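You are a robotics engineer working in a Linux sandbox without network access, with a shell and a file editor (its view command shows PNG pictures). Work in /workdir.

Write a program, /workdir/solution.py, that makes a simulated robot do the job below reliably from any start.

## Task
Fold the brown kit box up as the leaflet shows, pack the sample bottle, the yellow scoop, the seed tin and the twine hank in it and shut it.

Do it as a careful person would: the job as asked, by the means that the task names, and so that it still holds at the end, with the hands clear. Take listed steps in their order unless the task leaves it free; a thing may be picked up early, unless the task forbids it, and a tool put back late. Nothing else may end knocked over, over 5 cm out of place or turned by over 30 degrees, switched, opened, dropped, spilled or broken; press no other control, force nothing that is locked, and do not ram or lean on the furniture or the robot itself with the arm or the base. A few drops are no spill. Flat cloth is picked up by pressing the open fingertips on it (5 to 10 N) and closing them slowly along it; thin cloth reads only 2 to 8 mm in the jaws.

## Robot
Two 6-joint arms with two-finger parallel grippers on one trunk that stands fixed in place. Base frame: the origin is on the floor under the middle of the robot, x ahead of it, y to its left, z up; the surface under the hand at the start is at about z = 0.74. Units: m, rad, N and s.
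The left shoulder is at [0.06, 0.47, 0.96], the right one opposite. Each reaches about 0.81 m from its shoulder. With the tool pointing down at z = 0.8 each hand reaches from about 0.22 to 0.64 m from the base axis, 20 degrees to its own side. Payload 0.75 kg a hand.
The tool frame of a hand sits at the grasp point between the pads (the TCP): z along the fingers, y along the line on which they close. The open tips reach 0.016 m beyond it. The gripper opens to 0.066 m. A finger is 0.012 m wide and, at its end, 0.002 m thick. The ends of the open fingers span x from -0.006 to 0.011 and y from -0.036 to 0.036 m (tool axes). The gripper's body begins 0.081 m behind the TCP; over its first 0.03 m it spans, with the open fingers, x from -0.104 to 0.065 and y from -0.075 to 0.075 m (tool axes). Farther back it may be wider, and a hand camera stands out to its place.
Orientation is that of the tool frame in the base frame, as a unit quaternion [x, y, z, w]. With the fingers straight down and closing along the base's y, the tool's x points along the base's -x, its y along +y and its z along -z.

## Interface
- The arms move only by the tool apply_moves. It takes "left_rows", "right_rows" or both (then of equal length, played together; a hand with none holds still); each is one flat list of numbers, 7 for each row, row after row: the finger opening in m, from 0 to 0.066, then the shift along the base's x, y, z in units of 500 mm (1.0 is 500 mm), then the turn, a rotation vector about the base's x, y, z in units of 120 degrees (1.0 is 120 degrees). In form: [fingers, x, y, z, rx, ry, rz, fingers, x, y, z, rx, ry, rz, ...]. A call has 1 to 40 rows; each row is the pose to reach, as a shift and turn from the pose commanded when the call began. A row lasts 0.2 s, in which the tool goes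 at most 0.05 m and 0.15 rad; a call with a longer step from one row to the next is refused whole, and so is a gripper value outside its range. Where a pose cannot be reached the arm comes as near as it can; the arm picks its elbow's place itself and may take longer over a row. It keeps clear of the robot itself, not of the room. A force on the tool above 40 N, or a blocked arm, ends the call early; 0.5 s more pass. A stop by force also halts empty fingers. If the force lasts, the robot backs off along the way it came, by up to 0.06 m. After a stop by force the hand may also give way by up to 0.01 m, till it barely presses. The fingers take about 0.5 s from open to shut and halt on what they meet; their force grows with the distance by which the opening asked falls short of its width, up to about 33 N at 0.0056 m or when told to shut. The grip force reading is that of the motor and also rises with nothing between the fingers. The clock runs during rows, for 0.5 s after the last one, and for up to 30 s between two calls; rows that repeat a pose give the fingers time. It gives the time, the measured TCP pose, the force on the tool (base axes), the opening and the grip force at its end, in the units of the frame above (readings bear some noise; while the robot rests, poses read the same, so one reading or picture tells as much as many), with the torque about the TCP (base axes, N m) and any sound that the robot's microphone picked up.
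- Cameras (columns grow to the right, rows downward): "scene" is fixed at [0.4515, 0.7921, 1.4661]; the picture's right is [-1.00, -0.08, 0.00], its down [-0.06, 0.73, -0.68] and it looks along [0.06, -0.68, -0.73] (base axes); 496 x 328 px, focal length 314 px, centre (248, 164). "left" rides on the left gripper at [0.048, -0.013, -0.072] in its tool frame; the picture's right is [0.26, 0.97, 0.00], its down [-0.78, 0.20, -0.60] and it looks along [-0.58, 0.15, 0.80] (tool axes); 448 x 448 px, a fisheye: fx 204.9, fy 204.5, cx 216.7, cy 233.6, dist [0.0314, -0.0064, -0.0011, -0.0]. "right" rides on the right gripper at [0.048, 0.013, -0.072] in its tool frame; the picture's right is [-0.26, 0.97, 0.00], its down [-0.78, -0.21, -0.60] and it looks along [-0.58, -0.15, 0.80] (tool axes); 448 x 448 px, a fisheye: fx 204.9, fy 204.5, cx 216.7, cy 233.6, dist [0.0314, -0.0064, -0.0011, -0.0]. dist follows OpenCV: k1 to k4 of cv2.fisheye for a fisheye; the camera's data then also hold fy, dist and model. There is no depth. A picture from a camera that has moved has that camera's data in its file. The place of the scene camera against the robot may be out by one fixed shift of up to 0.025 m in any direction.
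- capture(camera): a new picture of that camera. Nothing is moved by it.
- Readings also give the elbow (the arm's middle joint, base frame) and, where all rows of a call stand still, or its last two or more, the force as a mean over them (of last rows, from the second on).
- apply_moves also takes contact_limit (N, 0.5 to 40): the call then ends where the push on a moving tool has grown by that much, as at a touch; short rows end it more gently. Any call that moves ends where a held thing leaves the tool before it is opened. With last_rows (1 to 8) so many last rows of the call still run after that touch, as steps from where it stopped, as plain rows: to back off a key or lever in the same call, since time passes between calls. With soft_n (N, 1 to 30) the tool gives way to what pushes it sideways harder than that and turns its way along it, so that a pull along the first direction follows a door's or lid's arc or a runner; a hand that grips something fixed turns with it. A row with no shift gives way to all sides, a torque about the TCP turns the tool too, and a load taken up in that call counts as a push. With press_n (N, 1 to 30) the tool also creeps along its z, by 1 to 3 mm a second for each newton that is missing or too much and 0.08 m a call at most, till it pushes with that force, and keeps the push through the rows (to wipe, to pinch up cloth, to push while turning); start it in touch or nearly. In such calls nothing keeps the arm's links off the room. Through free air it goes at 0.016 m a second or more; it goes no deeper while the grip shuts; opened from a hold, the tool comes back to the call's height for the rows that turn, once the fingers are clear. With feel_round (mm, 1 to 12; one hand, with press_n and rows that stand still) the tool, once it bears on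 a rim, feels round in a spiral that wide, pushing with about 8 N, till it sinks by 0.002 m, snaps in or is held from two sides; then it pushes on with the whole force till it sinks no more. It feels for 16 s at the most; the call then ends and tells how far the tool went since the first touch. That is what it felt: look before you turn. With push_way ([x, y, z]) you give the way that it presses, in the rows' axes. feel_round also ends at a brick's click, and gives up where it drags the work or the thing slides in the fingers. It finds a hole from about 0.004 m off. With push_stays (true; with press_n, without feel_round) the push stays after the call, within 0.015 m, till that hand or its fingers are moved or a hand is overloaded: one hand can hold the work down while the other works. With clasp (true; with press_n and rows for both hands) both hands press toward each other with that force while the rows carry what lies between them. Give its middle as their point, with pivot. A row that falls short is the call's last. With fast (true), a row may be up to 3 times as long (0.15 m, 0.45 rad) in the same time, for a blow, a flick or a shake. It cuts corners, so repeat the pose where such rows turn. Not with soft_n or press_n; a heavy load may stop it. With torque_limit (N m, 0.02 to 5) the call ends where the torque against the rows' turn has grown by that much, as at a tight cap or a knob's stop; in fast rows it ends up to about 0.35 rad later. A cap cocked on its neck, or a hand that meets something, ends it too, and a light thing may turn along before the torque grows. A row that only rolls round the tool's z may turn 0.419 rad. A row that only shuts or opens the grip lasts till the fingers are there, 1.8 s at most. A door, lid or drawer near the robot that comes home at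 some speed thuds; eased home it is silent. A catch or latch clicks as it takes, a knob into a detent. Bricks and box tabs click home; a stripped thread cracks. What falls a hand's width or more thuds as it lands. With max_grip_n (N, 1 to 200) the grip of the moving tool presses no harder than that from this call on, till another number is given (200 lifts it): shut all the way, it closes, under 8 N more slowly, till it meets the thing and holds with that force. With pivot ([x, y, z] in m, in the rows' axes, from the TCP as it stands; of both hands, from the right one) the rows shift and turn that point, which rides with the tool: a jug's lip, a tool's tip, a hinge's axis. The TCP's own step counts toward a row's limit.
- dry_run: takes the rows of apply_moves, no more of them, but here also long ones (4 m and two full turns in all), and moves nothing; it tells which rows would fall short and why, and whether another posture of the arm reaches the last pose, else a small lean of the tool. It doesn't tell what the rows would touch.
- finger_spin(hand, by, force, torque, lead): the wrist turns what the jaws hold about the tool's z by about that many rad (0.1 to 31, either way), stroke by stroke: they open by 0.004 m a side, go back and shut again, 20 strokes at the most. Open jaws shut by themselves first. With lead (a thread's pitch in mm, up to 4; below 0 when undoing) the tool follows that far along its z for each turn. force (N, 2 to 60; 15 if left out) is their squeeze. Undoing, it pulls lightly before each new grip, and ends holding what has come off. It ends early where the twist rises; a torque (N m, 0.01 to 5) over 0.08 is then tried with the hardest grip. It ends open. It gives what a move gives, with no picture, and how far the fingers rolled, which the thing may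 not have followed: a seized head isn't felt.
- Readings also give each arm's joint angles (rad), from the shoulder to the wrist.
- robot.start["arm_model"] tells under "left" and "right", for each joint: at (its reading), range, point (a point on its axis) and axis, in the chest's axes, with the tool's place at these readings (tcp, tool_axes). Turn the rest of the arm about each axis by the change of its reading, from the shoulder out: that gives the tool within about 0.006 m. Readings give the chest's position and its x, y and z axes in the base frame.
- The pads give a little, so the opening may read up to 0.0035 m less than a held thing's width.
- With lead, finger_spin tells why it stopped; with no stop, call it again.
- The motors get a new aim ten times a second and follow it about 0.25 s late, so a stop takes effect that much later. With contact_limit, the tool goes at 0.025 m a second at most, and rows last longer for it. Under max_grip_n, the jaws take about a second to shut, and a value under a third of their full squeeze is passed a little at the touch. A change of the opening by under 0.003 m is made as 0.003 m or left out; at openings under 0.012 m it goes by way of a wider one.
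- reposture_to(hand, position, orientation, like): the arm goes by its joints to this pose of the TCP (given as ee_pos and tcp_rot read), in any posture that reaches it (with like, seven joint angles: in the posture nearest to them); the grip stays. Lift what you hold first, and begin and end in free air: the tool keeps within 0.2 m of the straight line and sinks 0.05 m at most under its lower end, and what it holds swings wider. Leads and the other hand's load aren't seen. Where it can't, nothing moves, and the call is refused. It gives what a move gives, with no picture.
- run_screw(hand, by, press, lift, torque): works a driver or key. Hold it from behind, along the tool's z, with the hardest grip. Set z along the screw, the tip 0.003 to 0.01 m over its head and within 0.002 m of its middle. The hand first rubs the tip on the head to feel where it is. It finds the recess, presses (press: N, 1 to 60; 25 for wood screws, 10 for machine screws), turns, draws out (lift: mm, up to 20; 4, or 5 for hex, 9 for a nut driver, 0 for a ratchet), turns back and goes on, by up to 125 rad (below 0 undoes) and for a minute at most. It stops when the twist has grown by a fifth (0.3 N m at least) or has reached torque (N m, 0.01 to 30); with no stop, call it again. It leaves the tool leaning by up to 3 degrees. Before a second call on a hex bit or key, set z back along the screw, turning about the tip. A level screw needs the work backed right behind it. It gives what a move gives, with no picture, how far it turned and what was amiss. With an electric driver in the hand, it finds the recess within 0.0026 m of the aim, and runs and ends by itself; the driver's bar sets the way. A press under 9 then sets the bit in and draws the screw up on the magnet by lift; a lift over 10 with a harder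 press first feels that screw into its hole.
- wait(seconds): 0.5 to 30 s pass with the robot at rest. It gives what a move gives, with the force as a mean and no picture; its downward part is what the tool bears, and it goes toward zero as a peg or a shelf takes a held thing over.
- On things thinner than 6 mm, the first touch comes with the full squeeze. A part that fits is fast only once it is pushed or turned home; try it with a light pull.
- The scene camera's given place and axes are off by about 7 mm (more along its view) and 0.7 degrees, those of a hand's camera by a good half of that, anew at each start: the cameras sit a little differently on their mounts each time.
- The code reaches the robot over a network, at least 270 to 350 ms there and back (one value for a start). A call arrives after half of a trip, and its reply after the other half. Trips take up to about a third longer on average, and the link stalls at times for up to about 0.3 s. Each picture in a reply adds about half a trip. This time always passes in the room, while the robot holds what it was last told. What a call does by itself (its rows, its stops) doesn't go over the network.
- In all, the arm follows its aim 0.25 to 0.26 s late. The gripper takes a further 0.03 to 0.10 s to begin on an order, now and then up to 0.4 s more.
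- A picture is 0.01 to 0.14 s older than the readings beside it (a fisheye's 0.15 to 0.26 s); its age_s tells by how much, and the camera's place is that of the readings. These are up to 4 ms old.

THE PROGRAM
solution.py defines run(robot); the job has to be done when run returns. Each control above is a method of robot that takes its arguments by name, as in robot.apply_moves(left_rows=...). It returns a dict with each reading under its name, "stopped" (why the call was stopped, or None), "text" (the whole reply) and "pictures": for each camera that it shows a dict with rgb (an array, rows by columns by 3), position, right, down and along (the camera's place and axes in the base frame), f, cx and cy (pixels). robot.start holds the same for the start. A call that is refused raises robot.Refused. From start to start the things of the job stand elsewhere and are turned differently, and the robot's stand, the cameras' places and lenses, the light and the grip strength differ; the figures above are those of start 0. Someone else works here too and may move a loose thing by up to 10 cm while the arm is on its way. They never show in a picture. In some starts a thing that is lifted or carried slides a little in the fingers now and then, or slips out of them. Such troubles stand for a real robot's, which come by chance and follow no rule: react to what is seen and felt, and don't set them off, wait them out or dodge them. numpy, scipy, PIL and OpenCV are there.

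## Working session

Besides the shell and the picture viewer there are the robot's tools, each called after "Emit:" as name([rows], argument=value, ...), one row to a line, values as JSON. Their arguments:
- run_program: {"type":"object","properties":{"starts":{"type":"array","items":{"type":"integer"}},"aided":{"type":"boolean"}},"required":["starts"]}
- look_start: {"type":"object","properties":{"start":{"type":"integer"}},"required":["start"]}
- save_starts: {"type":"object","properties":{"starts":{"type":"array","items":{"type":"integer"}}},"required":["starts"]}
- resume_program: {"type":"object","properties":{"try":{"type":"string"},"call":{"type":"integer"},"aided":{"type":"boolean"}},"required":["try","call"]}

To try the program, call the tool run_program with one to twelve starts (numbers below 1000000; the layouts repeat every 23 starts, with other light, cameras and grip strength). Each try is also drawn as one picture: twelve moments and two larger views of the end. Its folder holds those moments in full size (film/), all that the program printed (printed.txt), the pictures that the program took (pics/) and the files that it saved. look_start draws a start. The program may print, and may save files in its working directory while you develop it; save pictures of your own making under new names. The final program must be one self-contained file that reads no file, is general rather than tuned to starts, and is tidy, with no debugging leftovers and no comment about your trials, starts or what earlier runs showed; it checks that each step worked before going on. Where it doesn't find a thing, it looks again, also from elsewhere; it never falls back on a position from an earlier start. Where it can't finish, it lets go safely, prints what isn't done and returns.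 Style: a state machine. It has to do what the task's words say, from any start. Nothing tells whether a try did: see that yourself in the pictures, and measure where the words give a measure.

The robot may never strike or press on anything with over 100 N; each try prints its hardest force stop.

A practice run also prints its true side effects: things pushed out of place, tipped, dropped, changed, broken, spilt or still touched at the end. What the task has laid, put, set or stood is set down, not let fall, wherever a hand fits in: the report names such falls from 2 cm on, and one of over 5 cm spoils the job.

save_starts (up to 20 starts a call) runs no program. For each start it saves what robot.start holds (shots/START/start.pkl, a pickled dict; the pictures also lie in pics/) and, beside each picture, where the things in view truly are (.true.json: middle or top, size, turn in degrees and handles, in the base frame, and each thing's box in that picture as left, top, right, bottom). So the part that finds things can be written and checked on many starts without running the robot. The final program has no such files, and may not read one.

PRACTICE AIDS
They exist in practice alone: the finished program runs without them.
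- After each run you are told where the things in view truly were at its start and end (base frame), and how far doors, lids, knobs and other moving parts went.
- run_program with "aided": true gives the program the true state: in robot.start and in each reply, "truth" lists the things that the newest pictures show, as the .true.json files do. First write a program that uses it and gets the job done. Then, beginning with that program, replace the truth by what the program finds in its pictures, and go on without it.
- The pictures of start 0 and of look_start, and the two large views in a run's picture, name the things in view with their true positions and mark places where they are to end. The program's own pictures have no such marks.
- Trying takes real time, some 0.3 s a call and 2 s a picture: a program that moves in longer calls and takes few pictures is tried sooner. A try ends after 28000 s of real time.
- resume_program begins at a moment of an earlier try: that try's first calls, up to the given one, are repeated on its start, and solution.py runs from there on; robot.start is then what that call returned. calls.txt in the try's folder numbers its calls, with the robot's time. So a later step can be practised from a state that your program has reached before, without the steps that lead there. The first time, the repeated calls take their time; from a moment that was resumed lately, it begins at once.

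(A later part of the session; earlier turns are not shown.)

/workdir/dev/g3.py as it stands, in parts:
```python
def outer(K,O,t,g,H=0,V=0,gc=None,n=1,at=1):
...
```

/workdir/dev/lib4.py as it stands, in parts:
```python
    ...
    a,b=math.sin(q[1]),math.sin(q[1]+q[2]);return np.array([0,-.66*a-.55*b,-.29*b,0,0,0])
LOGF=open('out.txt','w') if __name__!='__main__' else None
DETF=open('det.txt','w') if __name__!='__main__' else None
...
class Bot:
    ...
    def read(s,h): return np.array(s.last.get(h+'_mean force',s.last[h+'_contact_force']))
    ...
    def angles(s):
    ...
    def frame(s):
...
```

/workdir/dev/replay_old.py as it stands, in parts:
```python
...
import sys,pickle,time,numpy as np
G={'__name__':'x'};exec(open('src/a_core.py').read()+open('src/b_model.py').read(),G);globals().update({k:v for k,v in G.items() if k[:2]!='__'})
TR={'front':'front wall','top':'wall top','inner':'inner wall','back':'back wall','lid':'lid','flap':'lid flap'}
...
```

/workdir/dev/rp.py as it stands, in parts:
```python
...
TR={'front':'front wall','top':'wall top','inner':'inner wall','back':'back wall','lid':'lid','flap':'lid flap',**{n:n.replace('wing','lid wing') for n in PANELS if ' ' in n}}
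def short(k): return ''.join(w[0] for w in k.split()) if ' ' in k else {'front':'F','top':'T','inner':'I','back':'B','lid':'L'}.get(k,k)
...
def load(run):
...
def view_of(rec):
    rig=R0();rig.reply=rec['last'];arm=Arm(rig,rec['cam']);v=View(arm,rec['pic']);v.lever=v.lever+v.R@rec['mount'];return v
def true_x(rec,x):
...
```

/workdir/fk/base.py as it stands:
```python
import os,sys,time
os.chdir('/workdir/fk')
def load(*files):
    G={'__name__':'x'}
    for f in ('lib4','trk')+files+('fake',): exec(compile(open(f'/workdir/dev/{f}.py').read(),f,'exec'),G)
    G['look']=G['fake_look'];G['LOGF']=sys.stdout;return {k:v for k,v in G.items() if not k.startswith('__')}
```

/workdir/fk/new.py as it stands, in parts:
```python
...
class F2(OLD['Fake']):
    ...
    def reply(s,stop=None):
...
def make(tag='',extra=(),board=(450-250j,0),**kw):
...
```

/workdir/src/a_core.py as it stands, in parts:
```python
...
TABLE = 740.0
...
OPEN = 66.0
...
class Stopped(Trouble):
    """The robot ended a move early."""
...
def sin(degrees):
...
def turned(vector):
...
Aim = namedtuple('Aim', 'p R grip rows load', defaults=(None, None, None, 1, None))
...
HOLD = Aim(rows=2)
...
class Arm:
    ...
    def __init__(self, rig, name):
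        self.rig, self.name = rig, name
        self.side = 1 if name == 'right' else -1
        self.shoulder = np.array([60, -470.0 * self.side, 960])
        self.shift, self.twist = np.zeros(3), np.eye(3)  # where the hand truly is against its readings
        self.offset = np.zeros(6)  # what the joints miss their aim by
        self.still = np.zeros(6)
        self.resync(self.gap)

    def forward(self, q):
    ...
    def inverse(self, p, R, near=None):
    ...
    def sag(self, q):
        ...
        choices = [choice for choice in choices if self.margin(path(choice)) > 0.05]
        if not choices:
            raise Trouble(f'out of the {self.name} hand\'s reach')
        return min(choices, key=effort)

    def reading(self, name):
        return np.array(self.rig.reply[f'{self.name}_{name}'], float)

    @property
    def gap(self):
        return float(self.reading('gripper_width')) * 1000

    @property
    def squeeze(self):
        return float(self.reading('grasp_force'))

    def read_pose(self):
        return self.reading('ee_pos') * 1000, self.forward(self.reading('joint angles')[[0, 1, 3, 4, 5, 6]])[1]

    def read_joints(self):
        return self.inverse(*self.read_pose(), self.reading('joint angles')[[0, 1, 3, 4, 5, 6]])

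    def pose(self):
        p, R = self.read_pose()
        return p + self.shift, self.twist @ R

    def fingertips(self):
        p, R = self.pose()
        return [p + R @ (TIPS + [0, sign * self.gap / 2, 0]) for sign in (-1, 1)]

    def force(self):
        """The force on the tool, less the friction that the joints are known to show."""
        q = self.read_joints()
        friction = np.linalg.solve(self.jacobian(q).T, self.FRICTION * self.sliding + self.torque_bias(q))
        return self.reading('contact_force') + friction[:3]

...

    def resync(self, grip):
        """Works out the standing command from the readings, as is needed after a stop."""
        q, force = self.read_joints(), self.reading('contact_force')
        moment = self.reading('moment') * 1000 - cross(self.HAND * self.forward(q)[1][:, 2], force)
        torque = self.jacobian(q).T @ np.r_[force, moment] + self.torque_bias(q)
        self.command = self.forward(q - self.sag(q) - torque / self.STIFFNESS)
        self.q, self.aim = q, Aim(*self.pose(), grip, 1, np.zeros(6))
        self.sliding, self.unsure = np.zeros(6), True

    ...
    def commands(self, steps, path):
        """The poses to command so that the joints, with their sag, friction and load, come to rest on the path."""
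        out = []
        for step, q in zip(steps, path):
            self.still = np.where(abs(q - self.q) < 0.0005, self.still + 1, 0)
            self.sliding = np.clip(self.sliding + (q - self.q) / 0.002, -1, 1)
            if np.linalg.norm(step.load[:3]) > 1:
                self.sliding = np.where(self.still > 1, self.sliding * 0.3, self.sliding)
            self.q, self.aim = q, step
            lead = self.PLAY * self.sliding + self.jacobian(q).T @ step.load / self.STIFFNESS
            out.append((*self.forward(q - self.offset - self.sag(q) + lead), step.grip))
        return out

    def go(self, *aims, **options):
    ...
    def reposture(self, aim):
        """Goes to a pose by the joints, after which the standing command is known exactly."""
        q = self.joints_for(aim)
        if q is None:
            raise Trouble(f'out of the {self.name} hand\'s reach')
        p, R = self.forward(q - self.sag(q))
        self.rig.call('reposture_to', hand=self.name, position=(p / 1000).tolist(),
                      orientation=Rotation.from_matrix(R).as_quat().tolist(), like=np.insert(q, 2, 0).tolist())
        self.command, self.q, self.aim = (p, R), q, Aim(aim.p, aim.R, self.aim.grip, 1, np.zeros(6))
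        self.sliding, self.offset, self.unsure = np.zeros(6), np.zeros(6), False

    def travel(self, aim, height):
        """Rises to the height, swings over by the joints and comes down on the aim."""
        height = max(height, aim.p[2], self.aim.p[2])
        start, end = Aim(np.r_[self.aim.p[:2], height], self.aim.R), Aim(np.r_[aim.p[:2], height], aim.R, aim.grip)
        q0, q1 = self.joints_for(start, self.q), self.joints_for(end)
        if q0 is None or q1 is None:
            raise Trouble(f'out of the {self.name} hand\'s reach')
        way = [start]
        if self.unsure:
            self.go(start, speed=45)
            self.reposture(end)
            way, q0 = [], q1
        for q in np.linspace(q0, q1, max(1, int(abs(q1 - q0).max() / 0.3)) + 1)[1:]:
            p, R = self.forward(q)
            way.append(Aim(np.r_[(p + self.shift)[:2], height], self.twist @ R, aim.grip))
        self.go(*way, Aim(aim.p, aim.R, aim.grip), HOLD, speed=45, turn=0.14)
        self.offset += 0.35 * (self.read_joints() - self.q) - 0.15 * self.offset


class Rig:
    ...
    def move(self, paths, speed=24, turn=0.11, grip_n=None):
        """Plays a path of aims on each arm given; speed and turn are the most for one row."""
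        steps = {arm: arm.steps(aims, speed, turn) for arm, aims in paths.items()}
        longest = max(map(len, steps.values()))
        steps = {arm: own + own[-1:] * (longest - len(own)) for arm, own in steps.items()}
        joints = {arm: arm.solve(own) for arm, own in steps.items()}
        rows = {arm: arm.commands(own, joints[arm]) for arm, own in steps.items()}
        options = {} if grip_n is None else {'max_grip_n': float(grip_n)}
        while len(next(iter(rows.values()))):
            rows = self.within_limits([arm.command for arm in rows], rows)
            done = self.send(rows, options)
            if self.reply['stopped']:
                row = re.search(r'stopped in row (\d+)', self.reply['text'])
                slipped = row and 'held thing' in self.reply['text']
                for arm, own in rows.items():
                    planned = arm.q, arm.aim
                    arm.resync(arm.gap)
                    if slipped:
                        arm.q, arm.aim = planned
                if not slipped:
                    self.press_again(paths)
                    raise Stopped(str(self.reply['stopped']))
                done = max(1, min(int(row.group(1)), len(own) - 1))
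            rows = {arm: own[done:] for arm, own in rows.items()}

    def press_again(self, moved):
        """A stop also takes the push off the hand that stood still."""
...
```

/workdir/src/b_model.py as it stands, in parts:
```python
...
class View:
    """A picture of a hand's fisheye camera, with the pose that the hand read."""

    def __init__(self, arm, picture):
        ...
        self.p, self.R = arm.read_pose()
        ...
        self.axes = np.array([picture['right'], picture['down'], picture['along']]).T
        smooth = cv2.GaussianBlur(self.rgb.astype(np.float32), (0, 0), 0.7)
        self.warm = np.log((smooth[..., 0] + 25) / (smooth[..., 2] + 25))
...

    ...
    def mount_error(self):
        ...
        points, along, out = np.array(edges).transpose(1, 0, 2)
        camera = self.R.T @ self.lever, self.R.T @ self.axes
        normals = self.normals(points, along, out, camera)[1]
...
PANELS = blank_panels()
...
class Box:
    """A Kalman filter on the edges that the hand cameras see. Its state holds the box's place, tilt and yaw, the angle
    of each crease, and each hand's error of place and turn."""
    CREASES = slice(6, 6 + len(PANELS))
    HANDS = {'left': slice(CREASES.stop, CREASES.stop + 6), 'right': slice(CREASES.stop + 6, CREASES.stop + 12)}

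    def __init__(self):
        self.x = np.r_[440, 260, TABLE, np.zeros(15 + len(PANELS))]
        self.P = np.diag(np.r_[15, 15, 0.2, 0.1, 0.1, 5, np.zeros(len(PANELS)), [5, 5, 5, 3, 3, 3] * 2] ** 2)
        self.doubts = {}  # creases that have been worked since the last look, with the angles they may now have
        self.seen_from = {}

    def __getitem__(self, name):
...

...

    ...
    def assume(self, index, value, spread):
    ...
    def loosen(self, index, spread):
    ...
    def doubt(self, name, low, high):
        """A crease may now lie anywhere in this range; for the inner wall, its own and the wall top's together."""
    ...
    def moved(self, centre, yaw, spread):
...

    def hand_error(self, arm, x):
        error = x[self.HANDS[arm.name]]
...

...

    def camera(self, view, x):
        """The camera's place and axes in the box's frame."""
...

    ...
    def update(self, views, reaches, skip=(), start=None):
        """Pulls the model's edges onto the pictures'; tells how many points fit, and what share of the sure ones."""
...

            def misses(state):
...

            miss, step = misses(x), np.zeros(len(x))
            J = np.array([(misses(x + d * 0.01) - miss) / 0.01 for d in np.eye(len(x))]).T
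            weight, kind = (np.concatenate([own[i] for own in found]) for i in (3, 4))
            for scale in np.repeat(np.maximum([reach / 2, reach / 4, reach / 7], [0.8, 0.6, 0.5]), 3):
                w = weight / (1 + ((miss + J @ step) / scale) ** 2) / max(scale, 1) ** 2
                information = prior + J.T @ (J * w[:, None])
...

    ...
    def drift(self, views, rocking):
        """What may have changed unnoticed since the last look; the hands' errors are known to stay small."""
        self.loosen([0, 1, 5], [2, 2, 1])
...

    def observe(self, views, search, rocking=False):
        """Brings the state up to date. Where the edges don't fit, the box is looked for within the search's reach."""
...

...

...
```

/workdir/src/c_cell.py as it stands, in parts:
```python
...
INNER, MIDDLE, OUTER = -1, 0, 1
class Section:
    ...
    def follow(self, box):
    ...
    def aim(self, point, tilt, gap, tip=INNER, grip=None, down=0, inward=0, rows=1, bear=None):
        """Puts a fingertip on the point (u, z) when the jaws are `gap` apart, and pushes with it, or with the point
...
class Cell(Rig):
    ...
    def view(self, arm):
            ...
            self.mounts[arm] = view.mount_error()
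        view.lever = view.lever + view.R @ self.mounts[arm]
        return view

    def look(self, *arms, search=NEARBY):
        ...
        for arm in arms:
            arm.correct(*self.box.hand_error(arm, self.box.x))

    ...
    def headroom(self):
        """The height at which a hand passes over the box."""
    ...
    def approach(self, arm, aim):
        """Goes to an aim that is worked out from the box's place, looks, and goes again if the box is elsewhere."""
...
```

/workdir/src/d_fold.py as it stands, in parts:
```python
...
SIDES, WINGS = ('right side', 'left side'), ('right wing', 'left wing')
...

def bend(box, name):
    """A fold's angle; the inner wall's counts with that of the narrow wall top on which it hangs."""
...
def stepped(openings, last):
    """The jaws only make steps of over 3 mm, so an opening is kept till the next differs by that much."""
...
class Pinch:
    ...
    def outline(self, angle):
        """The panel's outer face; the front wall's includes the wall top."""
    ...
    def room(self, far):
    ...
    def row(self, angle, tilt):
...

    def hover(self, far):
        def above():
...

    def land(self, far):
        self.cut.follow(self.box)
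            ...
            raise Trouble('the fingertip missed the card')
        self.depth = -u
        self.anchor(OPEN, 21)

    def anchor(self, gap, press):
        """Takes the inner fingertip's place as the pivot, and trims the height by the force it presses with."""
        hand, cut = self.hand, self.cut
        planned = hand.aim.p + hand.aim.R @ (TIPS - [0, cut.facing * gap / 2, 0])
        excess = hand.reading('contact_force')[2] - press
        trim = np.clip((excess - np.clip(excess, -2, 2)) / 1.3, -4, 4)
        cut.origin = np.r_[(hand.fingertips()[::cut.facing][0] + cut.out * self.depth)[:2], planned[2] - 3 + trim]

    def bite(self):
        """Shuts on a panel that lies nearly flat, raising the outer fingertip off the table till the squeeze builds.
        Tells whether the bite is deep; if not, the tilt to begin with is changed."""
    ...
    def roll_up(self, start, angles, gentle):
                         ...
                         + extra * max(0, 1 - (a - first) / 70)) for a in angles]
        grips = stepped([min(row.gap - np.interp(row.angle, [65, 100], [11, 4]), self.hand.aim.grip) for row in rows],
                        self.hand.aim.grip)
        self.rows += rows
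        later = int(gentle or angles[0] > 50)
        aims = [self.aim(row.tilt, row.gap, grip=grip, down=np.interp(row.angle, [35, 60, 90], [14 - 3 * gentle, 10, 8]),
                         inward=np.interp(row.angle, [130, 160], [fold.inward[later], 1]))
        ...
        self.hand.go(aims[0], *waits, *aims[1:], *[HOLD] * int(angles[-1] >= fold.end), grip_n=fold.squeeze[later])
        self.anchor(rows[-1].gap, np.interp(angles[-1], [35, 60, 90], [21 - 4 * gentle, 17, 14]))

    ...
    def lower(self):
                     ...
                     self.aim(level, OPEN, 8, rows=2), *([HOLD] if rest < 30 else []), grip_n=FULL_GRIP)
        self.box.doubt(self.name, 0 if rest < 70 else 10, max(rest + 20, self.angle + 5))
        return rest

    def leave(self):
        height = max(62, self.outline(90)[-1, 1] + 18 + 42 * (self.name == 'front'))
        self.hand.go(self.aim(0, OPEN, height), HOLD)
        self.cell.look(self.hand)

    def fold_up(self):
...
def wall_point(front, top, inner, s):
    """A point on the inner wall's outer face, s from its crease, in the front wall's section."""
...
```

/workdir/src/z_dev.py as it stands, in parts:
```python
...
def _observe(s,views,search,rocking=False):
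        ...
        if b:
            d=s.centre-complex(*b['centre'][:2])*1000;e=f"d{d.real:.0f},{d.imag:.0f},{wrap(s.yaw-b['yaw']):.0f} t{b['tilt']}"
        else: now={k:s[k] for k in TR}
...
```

View /workdir/v/a.png

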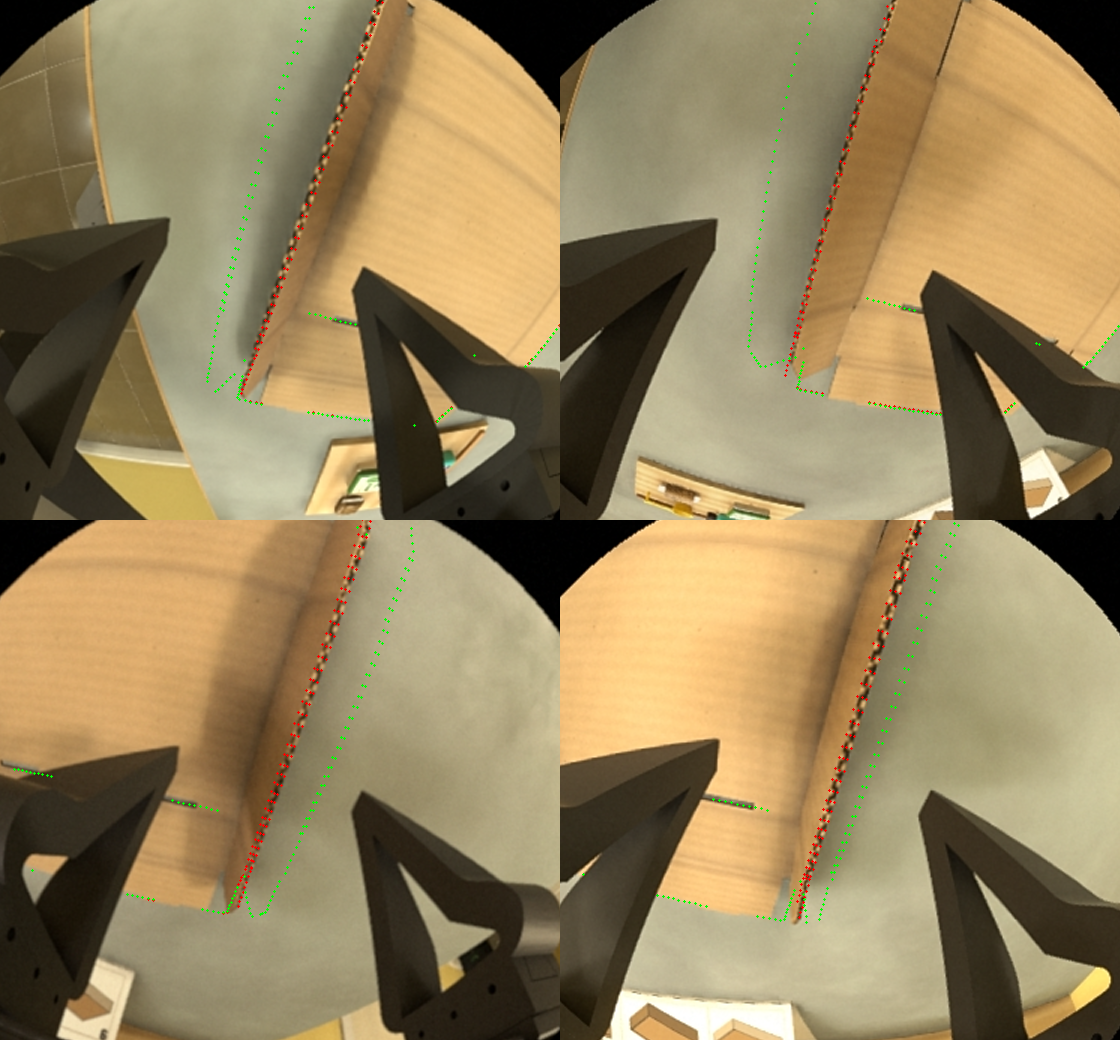

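```bash
cd /workdir; sed -n '/^fold_up front psi75/,$p' runs/067_start2/det.txt | cut -c1-130; cd dev; n=$(grep -o "^ #[0-9]*" ../runs/067_start2/det.txt | tail -1 | tr -d ' #'); python show.py 067_start2:$((n-3)) 067_start2:$((n-2)) 067_start2:$((n-1)) 067_start2:$n
```

```text
fold_up front psi75 r412 c283 t576+48 F=46 ls=82 
   c306 sweep l 1,-43,102 1,-109,102 e3 F6/6 g65.9/66/0
 #87 sweep  445,332,154 d-0,-1,1 t0 T=10(-8) I=44(+8) 0.1s
   c308 sweep l 1,-44,24 1,-110,24 e1 F5/4 g65.9/66/0
   c309 sweep l 1,-1,35 1,-67,35 e4 F14/-5 g66.0/66/0
 #88 trim  444,332,154 d-1,-1,1 t3 F=92 T=10(-7) I=44(+8) rfe=103(-19) lfe=105(-19) 0.4s
   c311 trim l 1,-1,36 1,-67,35 e3 F11/-7 g66.0/66/0
   c312 sweep l -0,-37,94 -0,-71,38 e1 F11/5 g66.0/66/0
 #89 trim  446,334,154 d2,1,1 t4 T=10(-6) rfe=103(-19) lfe=102(-16) 0.6s
   c314 trim l 1,-35,94 0,-68,37 e2 F6/4 g66.0/66/0
   c315 sweep l 1,-49,72 1,-68,39 e2 F12/6 g38.2/38/0
   c316 sweep l 2,-31,46 2,-67,35 e3 F12/3 g37.9/39/0
 #90 trim  447,331,155 d3,-2,2 t0 T=20(+25) I=81(-22) B=0 rfe=103(-19) lfe=101(-15) 1.4s
   c318 trim l 5,-33,45 4,-70,35 e2 F11/2 g38.2/39/0
   c319 sweep l 3,-40,28 3,-70,28 e2 F19/19 g29.6/29/3
 #91 trim  436,324,154 d-9,-8,1 t0 F=91(-18) T=24(+18) I=110(-5) rfe=103(-19) lfe=91(-5) lbe=-9(+9) 3.7s
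   c321 trim l -1,-50,21 -1,-80,21 e6 F12/11 g30.4/29/4
   c322 sweep l -1,-67,14 -1,-80,15 e5 F10/7 g13.0/0/14
   c323 seat l -3,-72,13 -2,-138,13 e5 F15/-0 g66.0/66/0
   c324 seat l -7,-64,12 41,-76,56 e2 F17/1 g66.0/66/0
   c325 seat l -8,-64,13 40,-74,56 e2 F14/1 g66.0/66/0
   c326 seat l -9,-65,11 47,-74,45 e3 F16/6 g66.0/66/0
   c327 seat l -9,-65,9 46,-74,43 e3 F28/25 g66.0/66/0
  ! heard: click, click
  ! stopped in row 4 (left hand): the force on the tool passed its limit at 40 N (the readings
   c329 press_again r -10,232,7 19,233,8 e1 F20/18 g29.9/30/1
   c329 seat l -10,-64,9 46,-73,43 e0 F10/4 g66.0/66/0
   c330 seat l -17,-37,82 44,-49,103 e11 F16/-3 g66.0/66/0
   c331 roll l -18,-37,107 43,-49,128 e11 F8/-8 g66.0/66/0
   c333 roll l -3,-28,104 -3,-94,104 e6 F7/-6 g66.0/66/0
 #92 roll  449,329,153 d-0,-3,1 t1 F=89(-7) T=81(-26) I=98(+16) rs=89 rfe=103(-19) ls=89 lbe=-9(+9) 3.2s
roll  c305 t625+59 F=89(-7) T=81(-26) I=98(+16) rs=89 ls=89 lfe=90 rfe=103(-19) 
   c335 rise l 6,-19,106 7,-85,108 e5 F11/-6 g66.0/66/0
   c337 rise r -14,242,75 38,244,75 e3 F9/-9 g51.6/52/0
end t696 F=89 T=81 I=98 rs=89 rbe=-4 ls=89 lfe=90 lbe=-9 rfe=103
```

View /workdir/v/a.png

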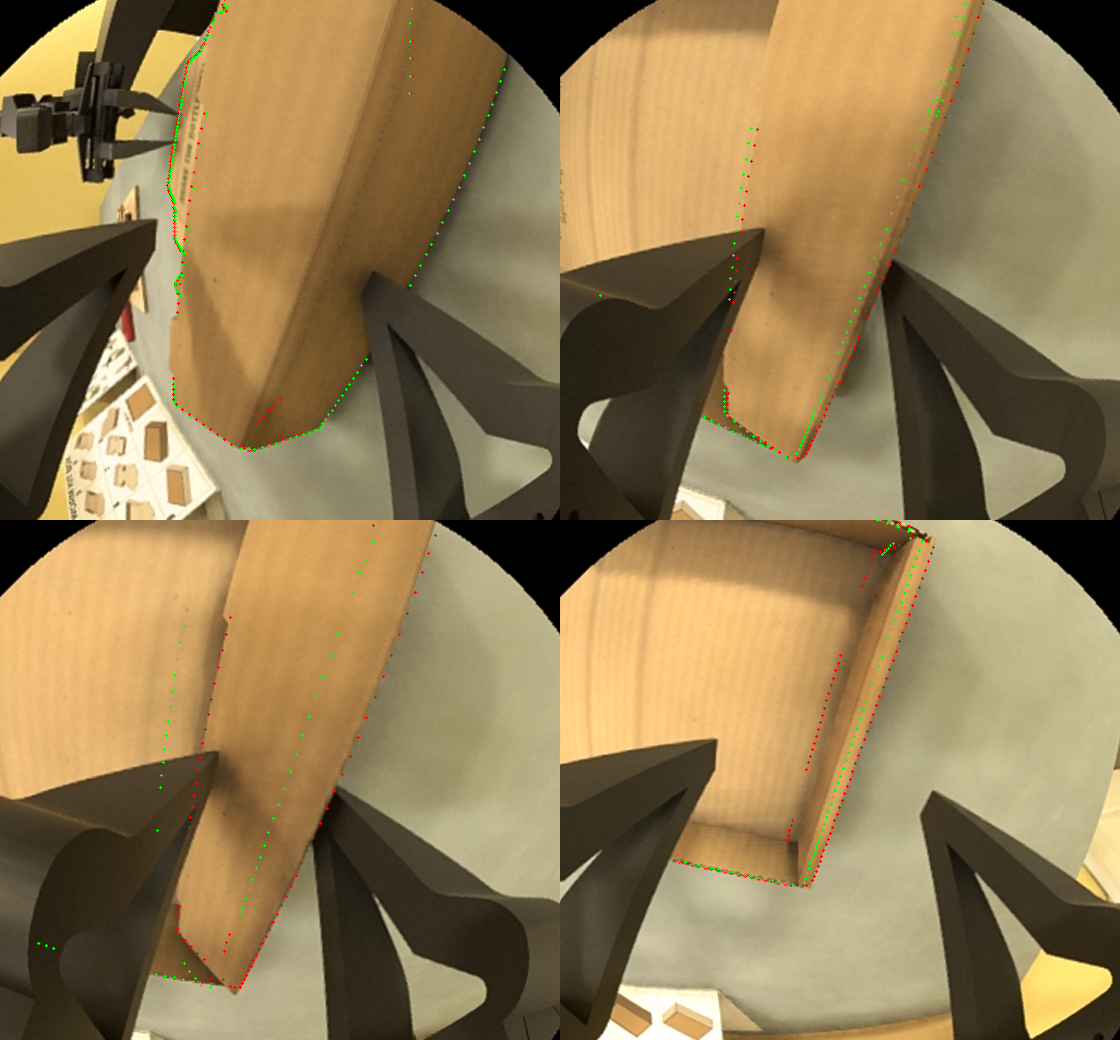

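```bash
cd /workdir && sed -n '/^carry  c57/,/^fold_up right side psi93/p' runs/067_start2/det.txt | grep -v "hover\|carry l\|lower l\|leave l" | cut -c1-90 | sed 's/ [0-9.]*s$//' | head -64
```

```text
carry  c57 t109+15 
   c68 land l 83,3,1 148,2,-2 e3 F25/21 g65.4/66/0
 #20 land  495,293,76 d-6,-5,-0 t0
   c70 bite l 86,3,1 147,2,-1 e3 F15/14 g61.7/60/3
   c71 bite l 84,3,2 142,3,-1 e2 F20/18 g58.0/57/3
   c72 bite l 84,3,2 141,3,-1 e2 F19/17 g57.8/54/10
   c73 roll_up l 82,6,0 128,5,13 e10 F34/27 g47.8/48/0
   c74 roll_up l 81,8,-1 116,8,24 e13 F19/14 g42.8/45/0
 #21 lift  495,291,76 d-5,-1,-0 t0
 #22 fold_up  495,288,76 d-4,-2,0 t0
   c78 land l 82,-2,3 147,-3,0 e2 F19/19 g64.3/66/0
 #23 land  495,288,76 d-4,-2,0 t0
   c80 bite l 85,-2,3 146,-3,-0 e2 F25/23 g61.3/60/2
   c81 bite l 86,-2,2 145,-3,0 e2 F25/23 g58.6/57/3
   c82 bite l 86,-3,3 144,-3,1 e1 F22/21 g58.3/54/12
   c83 roll_up l 84,-1,1 132,-1,14 e6 F31/27 g49.6/49/0
   c84 roll_up l 83,1,-0 118,1,25 e11 F18/14 g43.8/45/0
 #24 lift  494,287,76 d-5,1,-1 t0
 #25 fold_up  495,284,76 d-3,0,-1 t0
   c88 land l 82,-2,4 146,-3,1 e3 F20/20 g64.3/66/0
 #26 land  496,285,77 d-2,1,-0 t0
   c90 bite l 84,-2,3 145,-3,1 e2 F23/22 g61.0/61/2
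   c91 bite l 85,-2,3 144,-3,1 e1 F25/22 g58.9/58/2
   c92 bite l 84,-2,3 143,-3,1 e1 F24/21 g58.7/54/9
   c93 bite l 84,-2,3 143,-3,1 e1 F27/24 g58.6/51/23
   c94 roll_up l 83,-0,2 132,-1,15 e6 F32/27 g50.6/51/0
   c95 roll_up l 83,2,1 120,2,26 e10 F21/16 g45.4/45/0
 #27 lift  495,283,77 d-3,4,-0 t0
 #28 fold_up  495,279,77 d-2,3,-0 t0
   c99 land l 82,-3,4 146,-3,2 e3 F21/21 g63.8/66/0
 #29 land  496,279,77 d-1,3,-0 t0
   c101 bite l 83,-2,4 145,-2,1 e1 F29/26 g61.8/61/2
   c102 bite l 85,-2,4 145,-2,1 e2 F25/24 g60.0/57/6
   c103 bite l 85,-2,4 144,-2,1 e1 F27/26 g59.0/54/12
   c104 roll_up l 83,-1,2 137,-1,17 e3 F35/28 g56.4/50/11
   c105 roll_up l 82,2,1 118,1,27 e11 F21/16 g44.2/47/0
 #30 lift  495,277,77 d-1,6,-0 t0 rs=7
 #31 fold_up  495,272,77 d1,5,-0 t0
   c109 land l 80,-2,4 146,-2,1 e3 F21/21 g65.4/66/0
 #32 land  496,272,77 d2,5,-0 t0
   c111 bite l 84,-1,4 145,-1,1 e2 F27/25 g61.4/61/2
   c112 bite l 85,-1,4 144,-1,1 e2 F26/24 g58.3/58/2
   c113 bite l 85,-1,4 143,-1,2 e2 F26/24 g58.1/54/9
   c114 roll_up l 83,-0,2 136,-0,15 e4 F34/29 g54.1/49/11
   c115 roll_up l 82,2,1 123,2,27 e9 F21/16 g47.9/45/5
 #33 lift  495,270,76 d2,11,-1 t0 rs=45
   c117 roll_up l 76,7,1 103,6,30 e15 F18/12 g39.6/41/0
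   c118 roll_up l 67,10,1 82,10,19 e14 F20/13 g24.2/26/0
   c119 roll_up l 58,13,0 65,13,9 e11 F13/12 g11.4/7/0
 #34 leave  475,238,74 d-3,7,-1 t0 rs=20
fold_up right side psi93 r457 c64 t124+109 rs=20 
```

```bash
cd /workdir && sed -n '/^fold_up right side psi93/,/^fold_up right side psi100/p' runs/067_start2/det.txt | grep -v "hover\|carry l\|lower l\|leave l" | cut -c1-90 | sed 's/ [0-9.]*s$//' | head -40;  sed -n '/^fold_up right side psi85/,/^fold_up right side psi87/p' fk/w0/det.txt | grep -v "hover\|carry l\|lower l\|leave l" | cut -c1-90
```

```text
fold_up right side psi93 r457 c64 t124+109 rs=20 
   c126 land l 80,-0,2 144,-1,-1 e1 F21/19 g63.6/66/0
 #36 land  479,235,75 d1,4,0 t0
   c128 roll_up l 83,2,2 135,2,5 e3 F15/12 g51.4/52/0
   c129 roll_up l 83,4,1 129,4,17 e5 F30/24 g48.7/48/2
 #37 lift  478,233,75 d1,7,-0 t0 rs=47
   c131 roll_up l 79,6,-0 111,6,26 e10 F22/16 g41.9/42/0
   c132 roll_up l 71,7,1 94,7,28 e7 F24/18 g35.9/30/10
   c133 roll_up l 62,4,1 85,4,28 e5 F19/19 g35.3/10/11
 #38 leave  461,195,74 d-5,9,-1 t0 rs=36
fold_up right side psi95 r463 c122 t233+28 rs=36 
   c140 land l 75,1,4 140,0,0 e1 F25/24 g64.8/66/0
 #40 land  466,191,75 d0,5,-0 t0
   c142 roll_up l 80,3,2 127,3,8 e4 F26/20 g46.9/47/0
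 #41 lift  466,189,74 d1,6,-1 t0 rs=50
   c144 roll_up l 76,7,1 114,7,16 e10 F19/13 g40.3/41/0
   c145 roll_up l 67,10,-0 92,10,18 e12 F23/14 g30.0/29/1
   c146 roll_up l 60,14,-0 69,14,9 e11 F13/7 g12.8/13/0
 #42 leave  448,152,75 d1,6,0 t0 rs=60
fold_up right side psi100 r459 c136 t261+26 rs=60 
fold_up right side psi85 r473 c63 t97+56 rs=22 
   c107 land l 78,0,4 144,-0,0 e2 F13/13 g65.6/66/0
 # land 476,238,71 t0 
   c109 roll_up l 90,-1,3 137,-1,17 e8 F23/16 g49.1/48/2
 # lift 476,237,70 t0 rs=42 base-Lf-1:11 sideR-Lf1:7
   c111 roll_up l 92,-0,4 127,-0,28 e4 F23/15 g42.4/41/4
   c112 roll_up l 92,-1,5 117,-1,35 e7 F24/17 g39.6/33/11
   c113 roll_up l 92,-2,5 116,-2,36 e17 F22/18 g39.1/13/11
 # leave 472,227,70 t0 rs=31 
fold_up right side psi86 r473 c103 t153+20 rs=31 
   c120 land l 76,0,4 141,-0,0 e2 F13/13 g65.6/66/0
 # land 472,227,70 t0 
   c122 roll_up l 87,-0,3 135,-0,13 e8 F22/14 g48.1/48/2
 # lift 471,226,70 t0 rs=47 base-Lf-1:9 sideR-Lf1:6
   c124 roll_up l 90,-0,4 127,-0,21 e5 F24/15 g41.5/41/3
   c125 roll_up l 91,-1,5 119,-1,28 e7 F24/16 g37.0/32/11
   c126 roll_up l 90,-3,7 111,-3,33 e16 F22/18 g33.0/15/11
 # leave 467,215,70 t0 rs=43 
fold_up right side psi87 r474 c116 t173+19 rs=43 
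```

```bash
cd /workdir && python - <<'EOF'
p='src/a_core.py';s=open(p).read()
def rep(a,b,n=1):
    global s
    assert s.count(a)>=1,a
    s=s.replace(a,b)
rep("""        self.shift, self.twist = np.zeros(3), np.eye(3)  # where the hand truly is against its readings
""","""        self.error = np.zeros(6)  # what the joints truly stand at, beyond their readings
        self.shift, self.twist = np.zeros(3), np.eye(3)  # and where the hand then still lies off
""")
rep(s[s.index("    def read_pose(self):"):s.index("    def fingertips(self):")],'''    def read_joints(self):
        q = self.reading('joint angles')[[0, 1, 3, 4, 5, 6]]
        return self.inverse(self.reading('ee_pos') * 1000, self.forward(q)[1], q)

    def placed(self, q):
        p, R = self.forward(q)
        return p + self.shift, self.twist @ R

    def pose(self):
        return self.placed(self.read_joints() + self.error)

''')
rep(s[s.index("    def force(self):"):s.index("    def resync(self, grip):")],'''    @property
    def force(self):
        return self.reading('contact_force')

    def correct(self, error, shift, twist):
        """Takes a new estimate of the readings' errors; the hand stays where it is."""
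        self.q = self.q + error - self.error
        self.error, self.shift, self.twist = error, shift, twist
        self.aim = Aim(*self.placed(self.q), *self.aim[2:])

''')
rep("q, force = self.read_joints(), self.reading('contact_force')","q, force = self.read_joints(), self.force")
rep("self.q, self.aim = q, Aim(*self.pose(), grip, 1, np.zeros(6))","self.q, self.aim = q + self.error, Aim(*self.pose(), grip, 1, np.zeros(6))")
rep("self.forward(q - self.offset - self.sag(q) + lead)","self.forward(q - self.error - self.offset - self.sag(q) + lead)")
rep("p, R = self.forward(q - self.sag(q))\n        self.rig.call","p, R = self.forward(q - self.error - self.sag(q))\n        self.rig.call")
rep("""            p, R = self.forward(q)
            way.append(Aim(np.r_[(p + self.shift)[:2], height], self.twist @ R, aim.grip))""","""            p, R = self.placed(q)
            way.append(Aim(np.r_[p[:2], height], R, aim.grip))""")
rep("0.35 * (self.read_joints() - self.q)","0.35 * (self.read_joints() + self.error - self.q)")
rep("""                if not slipped:
                    self.press_again(paths)
                    raise Stopped(str(self.reply['stopped']))""","""                if not slipped:
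                    why = str(self.reply['stopped'])
                    self.press_again(paths)
                    raise Stopped(why)""")
open(p,'w').write(s)

p='src/b_model.py';s=open(p).read()
rep(s[s.index('    """A picture of a hand\'s fisheye'):s.index("        smooth = cv2")],'''    """A picture of a hand's fisheye camera, with the joints that its arm read and its place on the tool."""

    def __init__(self, arm, picture):
        self.arm, self.lens, self.rgb = arm, picture, picture['rgb']
        self.q = arm.read_joints()
        p, R = arm.forward(self.q)
        self.lever = R.T @ (np.array(picture['position']) * 1000 - p)
        self.axes = R.T @ np.array([picture['right'], picture['down'], picture['along']]).T
''')
rep("camera = self.R.T @ self.lever, self.R.T @ self.axes","camera = self.lever, self.axes")
rep(s[s.index('    """A Kalman filter on'):s.index("        self.doubts = {}  #")],'''    """A Kalman filter on the edges that the hand cameras see. Its state holds the box's place, tilt and yaw, the angle
    of each crease, and for each arm the errors of its joints and a passing rest of error in the hand's place and turn."""
    CREASES = slice(6, 6 + len(PANELS))
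    ARMS = {'left': np.arange(12) + CREASES.stop, 'right': np.arange(12, 24) + CREASES.stop}
    PASSING = np.array([1.7, 1.7, 1.5, 0.45, 0.45, 0.4])

    def __init__(self):
        self.x = np.r_[440, 260, TABLE, np.zeros(27 + len(PANELS))]
        self.P = np.diag(np.r_[15, 15, 0.2, 0.1, 0.1, 5, np.zeros(len(PANELS)),
                               [1.1, 0.6, 0.8, 2.5, 1.8, 1.8, *self.PASSING] * 2] ** 2)
''')
rep(s[s.index("    def hand_error(self, arm, x):"):s.index("    def camera(self, view, x):")],'''    def errors(self, arm, x):
        own = x[self.ARMS[arm.name]]
        return np.radians(own[:6]), own[6:9], turned(np.radians(own[9:]))

    def eye(self, view, x):
        """The camera's place and axes in the base frame."""
        error, shift, twist = self.errors(view.arm, x)
        p, R = view.arm.forward(view.q + error)
        return p + shift + twist @ R @ view.lever, twist @ R @ view.axes

''')
rep("""            miss, step = misses(x), np.zeros(len(x))
            J = np.array([(misses(x + d * 0.01) - miss) / 0.01 for d in np.eye(len(x))]).T
""","""            miss, step = misses(x), np.zeros(len(x))
            J = np.zeros((len(miss), len(x)))
            for i in np.r_[:self.CREASES.stop, *(self.ARMS[view.arm.name] for view in views)]:
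                J[:, i] = (misses(x + 0.01 * (np.arange(len(x)) == i)) - miss) / 0.01
""")
rep(s[s.index('        """What may have changed unnoticed'):s.index("    def observe(self")],'''        """What may have changed unnoticed since the last look."""
        self.loosen([0, 1, 5], [2, 2, 1])
        self.assume([2, 3, 4], [TABLE, 0, 0], [4, 3, 3] if rocking else [0.3, 0.2, 0.2])
        self.loosen(self.CREASES, np.r_[0, np.where(abs(self.x[self.CREASES][1:]) > 3, 2, 0.3)])
        for view in views:
            joints, passing = np.split(self.ARMS[view.arm.name], 2)
            stays = np.ones(len(self.x))
            stays[passing] = left = math.exp(-0.15 - 2 * abs(view.q - self.seen_from.get(view.arm, view.q)).max())
            self.x, self.P = self.x * stays, self.P * np.outer(stays, stays)
            self.loosen(passing, self.PASSING * math.sqrt(1 - left ** 2))
            self.loosen(joints, 0.04)
            self.seen_from[view.arm] = view.q

''')
s=s.replace("np.r_[:self.CREASES.stop, *(self.ARMS[view.arm.name] for view in views)]","np.concatenate([np.arange(self.CREASES.stop)] + [self.ARMS[view.arm.name] for view in views])")
open(p,'w').write(s)

p='src/c_cell.py';s=open(p).read()
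rep("view.lever = view.lever + view.R @ self.mounts[arm]","view.lever = view.lever + self.mounts[arm]")
rep("arm.correct(*self.box.hand_error(arm, self.box.x))","arm.correct(*self.box.errors(arm, self.box.x))")
open(p,'w').write(s)
p='src/d_fold.py';s=open(p).read()
s=s.replace("hand.reading('contact_force')","hand.force")
open(p,'w').write(s)
p='dev/rp.py';s=open(p).read()
rep("v.lever=v.lever+v.R@rec['mount']","v.lever=v.lever+rec['mount']")
open(p,'w').write(s)
EOF
grep -n "read_pose\|view\.p\b\|view\.R\b" src/*.py
cat > dev/replay.py <<'EOF'
# replays a log through the present tracker; the box's place is loosened as given
from rp import *
import time
def replay(run,show=0):
    L=load(run);b=Box();arms={};errs=[];prev=None
    for i,rec in enumerate(L):
        if 'x' not in rec: continue
        v=view_of(rec);arms.setdefault(rec['cam'],v.arm).rig.reply=rec['last'];v.arm=arms[rec['cam']]
        if prev is not None:
            d=rec['x0'][[0,1,5]]-prev['x'][[0,1,5]]
            if abs(d).max()>1 and rec['box']: b.moved(complex(*rec['box'][:2])+4,b.yaw+d[2],6)
            elif rec['tag'] in('leave','lift','fold_up','roll','survey'):
                mv=complex(*rec['box'][:2])-complex(*prev['box'][:2]) if rec['box'] and prev['box'] else 0
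                b.moved(b.centre+mv*0.7,b.yaw,5)
        b.doubts=dict(rec['doubts']);x,P=b.x.copy(),b.P.copy();msg=''
        try: b.observe([v],rec['search'],rec['rocking'])
        except Lost: msg='LOST'
        if rec['rocking']: b.x[b.CREASES.stop:],b.P=x[b.CREASES.stop:],P;b.loosen([0,1,5],[3,3,1])
        prev=rec
        if rec['box']:
            d=b.centre-complex(*rec['box'][:2]);bad={short(k):round(b[k]-a) for k,a in rec['ang'].items() if abs(b[k]-a)>6 and TR[k] in rec['fresh'] and k not in('top','inner')}
            if not rec['rocking']: errs.append([abs(d),max([0]+[abs(b[k]-rec['ang'][k]) for k in SIDES if TR[k] in rec['fresh']])])
            if show and (bad or msg or i%10==0): print(i,rec['tag'],msg,f'{d.real:.0f},{d.imag:.0f}',bad,b.x[b.ARMS['left'][:6]] if i%10==0 else '')
    print(run,len(errs),np.percentile(errs,[50,90,100],axis=0).T.tolist().__repr__()[:0],np.percentile(errs,[50,90,100],axis=0).T.ravel(),b.x[b.ARMS['left'][:6]])
if __name__=='__main__':
    for run in sys.argv[1:]: replay(run,int(os.environ.get('V',0)))
EOF
cd dev; (python replay.py 067_start9 067_start0 & V=1 python replay.py 067_start2; python replay.py 067_start13; wait) 2>&1 | cut -c1-110
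```

```text
0 find_things  8,1 {} [ 0.4  0.1  0.1 -2.3 -0.1 -0.1]
10 hover  -0,0 {} [ 0.4 -0.2  0.3 -2.4  0.3 -1.4]
20 land  0,4 {} [ 0.4 -0.2  0.5 -2.4  0.3 -1.3]
30 lift  -0,4 {} [ 0.5 -0.3  0.5 -2.5  0.4 -1.2]
40 land  1,4 {} [ 0.5 -0.3  0.6 -2.5  0.2 -1.2]
43 carry  1,4 {'ls': 13} 
44 carry  -0,2 {'ls': 16} 
50 leave  -1,1 {} [ 0.5 -0.3  0.5 -2.4  0.4 -1.4]
55 leave  5,12 {'rs': 15} 
60 land  1,2 {} [ 0.4 -0.3  0.5 -2.4  0.5 -1.4]
70 hover  -4,2 {} [ 0.8 -0.2  0.5 -2.2  0.4 -1.5]
80 hover  -4,-0 {} [ 0.8 -0.1  0.3 -2.2  0.4 -1.5]
82 lift  -1,2 {'F': -19} 
88 trim  -2,-1 {'lfe': -18} 
89 trim  -3,0 {'lfe': -15} 
90 trim  -1,-4 {'lfe': -14} [ 0.8 -0.2  0.3 -2.1  0.4 -1.5]
91 trim  -9,-4 {'F': -9} 
92 roll  -10,4 {'rs': -10, 'ls': -9} 
067_start2 74  [ 3.5  5.  13.1  1.4  3.5 15.6] [ 0.8 -0.1  0.4 -2.2  0.3 -1.5]
067_start9 99  [ 7.3 10.1 11.4  1.5  4.2  6.7] [ 0.8  0.3 -0.9 -2.6  2.7  2.8]
067_start0 55  [ 8.2  9.3 10.   2.   3.   3.4] [-0.4 -0.2  0.3  2.3  1.   0.9]
067_start13 92  [ 4.5  7.4 20.6  2.   7.2 23.2] [ 0.6 -0.  -0.2 -2.6  0.9  0.7]
```

```bash
cd /workdir && python - <<'EOF'
p='src/d_fold.py';s=open(p).read()
def rep(a,b):
    global s
    assert s.count(a)==1,(s.count(a),a)
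    s=s.replace(a,b)
rep(s[s.index("    def hover(self, far):"):s.index("    def land(self, far):")],'''    def overview(self):
        self.cut.follow(self.box)
        return self.cut.aim((-55, self.cell.headroom() - TABLE + 35), 0, OPEN, MIDDLE)

    def hover(self, far):
        hand, box, level = self.hand, self.box, self.levels[self.name]

        def above():
            self.cut.follow(box)
            self.depth, height = self.room(far), max(25, self.outline(self.angle)[-1, 1] + 15)
            if self.name == 'front':
                edge = wall_point(box['front'], box['top'], box['inner'], 42)
                self.depth, height = min(self.depth, 58 - max(edge[0], 0)), max(edge[1] + 25, 70)
            return self.aim(level, OPEN, height)

        self.cell.approach(hand, above)
        way = [above(), self.aim(level, OPEN, 9 + 21 * sin(self.angle) * (self.name == 'front'))]
        self.depth = self.room(far)
        hand.go(*way, self.aim(level, OPEN, 8, rows=1 + 3 * (self.name == 'front')), speed=14)

''')
rep('''        """Takes the inner fingertip's place as the pivot, and trims the height by the force it presses with."""
        hand, cut = self.hand, self.cut
''','''        """Takes the inner fingertip's place as the pivot, and trims the height by the force it presses with. Where the
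        fingertip has drifted across the crease, it has taken the box along."""
        hand, cut, before = self.hand, self.cut, self.cut.origin
''')
rep("planned[2] - 3 + trim]\n","""planned[2] - 3 + trim]
        if self.rows and not self.cell.pin:
            self.box.moved(self.box.centre + complex(*(cut.origin - before)[:2]), self.box.yaw, 3)
""")
rep("        self.depth = -u\n        self.anchor(OPEN, 21)","        self.depth, self.rows = -u, []\n        self.anchor(OPEN, 21)")
rep("""        grips = stepped([min(row.gap - np.interp(row.angle, [65, 100], [11, 4]), self.hand.aim.grip) for row in rows],
                        self.hand.aim.grip)
        self.rows += rows
        later = int(gentle or angles[0] > 50)
        aims = [self.aim(row.tilt, row.gap, grip=grip, down=np.interp(row.angle, [35, 60, 90], [14 - 3 * gentle, 10, 8]),""",
"""        grips = stepped([min(row.gap - np.interp(row.angle, *PP['over']), self.hand.aim.grip) for row in rows],
                        self.hand.aim.grip)
        self.rows += rows
        later = int(gentle or angles[0] > PP['later'] or first > PP['deep'])
        aims = [self.aim(row.tilt, row.gap, grip=grip, down=np.interp(row.angle, *PP['down']) - 3 * gentle,""")
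rep("self.anchor(rows[-1].gap, np.interp(angles[-1], [35, 60, 90], [21 - 4 * gentle, 17, 14]))","self.anchor(rows[-1].gap, np.interp(angles[-1], *PP['down']) + 7 - 3 * gentle)")
rep("""        height = max(62, self.outline(90)[-1, 1] + 18 + 42 * (self.name == 'front'))
        self.hand.go(self.aim(0, OPEN, height), HOLD)
""","""        height = self.outline(90)[-1, 1] + 18 + 42 * (self.name == 'front')
        self.hand.go(self.aim(0, OPEN, height), self.cut.aim((-55, height + 65), 0, OPEN, MIDDLE), HOLD, speed=35)
""")
rep('''    def overview(self):
        self.cut.follow(self.box)
        return self.cut.aim((-55, self.cell.headroom() - TABLE + 35), 0, OPEN, MIDDLE)

''','')
rep("""        self.box.doubt(self.name, 0 if rest < 70 else 10, max(rest + 20, self.angle + 5))
""","""        self.box.doubt(self.name, 0 if rest < 70 else 10, max(rest + 20, self.angle + 5))
        self.box.loosen([0, 1, 5], [4, 4, 2])
""")
s=s.replace("def bend(box, name):","PP = dict(over=([65, 100], [11, 4]), down=([35, 60, 90], [14, 10, 8]), later=50, deep=99)\n\n\ndef bend(box, name):")
open(p,'w').write(s)
EOF
cat > fk/n3.py <<'EOF'
# one fold_up from given sets under several conditions; prints the set reached
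import sys,itertools,io,contextlib;sys.path.insert(0,'/workdir/fk')
from new import *
from multiprocessing import Pool
OLDN={'right side':'sideR','right wing':'wingR','flap':'flap','front':'front'}
def one(a):
    P,name,s0,M,mut,(c,yaw)=a
    with contextlib.redirect_stdout(io.StringIO()):
        G=make(f'p{os.getpid()}',c=c,yaw=yaw,M=M,mut=mut,sets={OLDN[name]:s0})
        G['PP'].update(P);F=G['FOLDS'];F[name]=F[name]._replace(**{k:v for k,v in P.items() if k in F[name]._fields})
        job=G['Job'](G['Tap'](G['fake']));cell=job.cell;G['CELL'].append(cell);cell.look(cell.left);c0=cell.box.centre
        cell.left.unsure=False;cell.left.command=G['fake'].A['left']['cmd'][0]*1000,G['fake'].A['left']['cmd'][1]
        try: G['Pinch'](cell,name).fold_up()
        except G['Trouble'] as t: return '  T'
    return f"{cell.box[name]:3.0f}"+('!' if G['fake'].stops else ' '),abs(cell.box.centre-c0),G['fake'].d.time
def study(sets,name='right side',s0=(0,14,24,38),places=(((0.48,0.25),72),((0.48,0.30),115))):
    with Pool(2) as pool:
        for P in sets:
            r=pool.map(one,[(P,name,s,M,mut,pl) for s in s0 for M,mut,pl in ((1.0,0.55,places[0]),(1.3,0.55,places[1]),(1.3,0.75,places[0]))])
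            print('|'.join(''.join(x[0] for x in r[i:i+3]) for i in range(0,len(r),3)),f'slide{np.mean([x[1] for x in r if len(x[0])>1]):.0f} t{np.mean([x[2] for x in r if len(x[0])>1]):.0f}',P,flush=True)
if __name__=='__main__': exec(sys.argv[1])
EOF
time python fk/n3.py "study([{},dict(squeeze=(12,8),later=28,deep=10),dict(squeeze=(10,6),later=28,deep=10),dict(squeeze=(12,8),later=28,deep=10,down=([35,60,90],[17,16,14])),dict(squeeze=(10,6),later=28,deep=10,down=([35,60,90],[17,16,14])),dict(squeeze=(12,8),later=28,deep=10,down=([35,60,90],[17,16,14]),over=([65,100],[5,2]))])"
```

```text
 28  19  19 | 30  21  26 | 73  41  35 | 76  73  76  slide9 t27 {}
 28  23  29 | 30  24  29 | 41  35  29 | 76  75  76  slide10 t27 {'squeeze': (12, 8), 'later': 28, 'deep': 10}
 77  20  22 | 77  76  77 | 77  76  77 | 76  76  76  slide2 t25 {'squeeze': (10, 6), 'later': 28, 'deep': 10}
 20  20  54 | 76  76  76 | 76  76  77 | 77  76  76  slide2 t25 {'squeeze': (12, 8), 'later': 28, 'deep': 10, 'down': ([35, 60, 90], [17, 16, 14])}
 27  30  28 | 77  76  77 | 77  76  76 | 77  76  77  slide1 t23 {'squeeze': (10, 6), 'later': 28, 'deep': 10, 'down': ([35, 60, 90], [17, 16, 14])}
 51  75  40 | 76  76  77 | 77  76  76 | 76  76  76  slide1 t26 {'squeeze': (12, 8), 'later': 28, 'deep': 10, 'down': ([35, 60, 90], [17, 16, 14]), 'over': ([65, 100], [5, 2])}
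real	1m26.501s
user	2m45.273s
sys	0m0.230s
```

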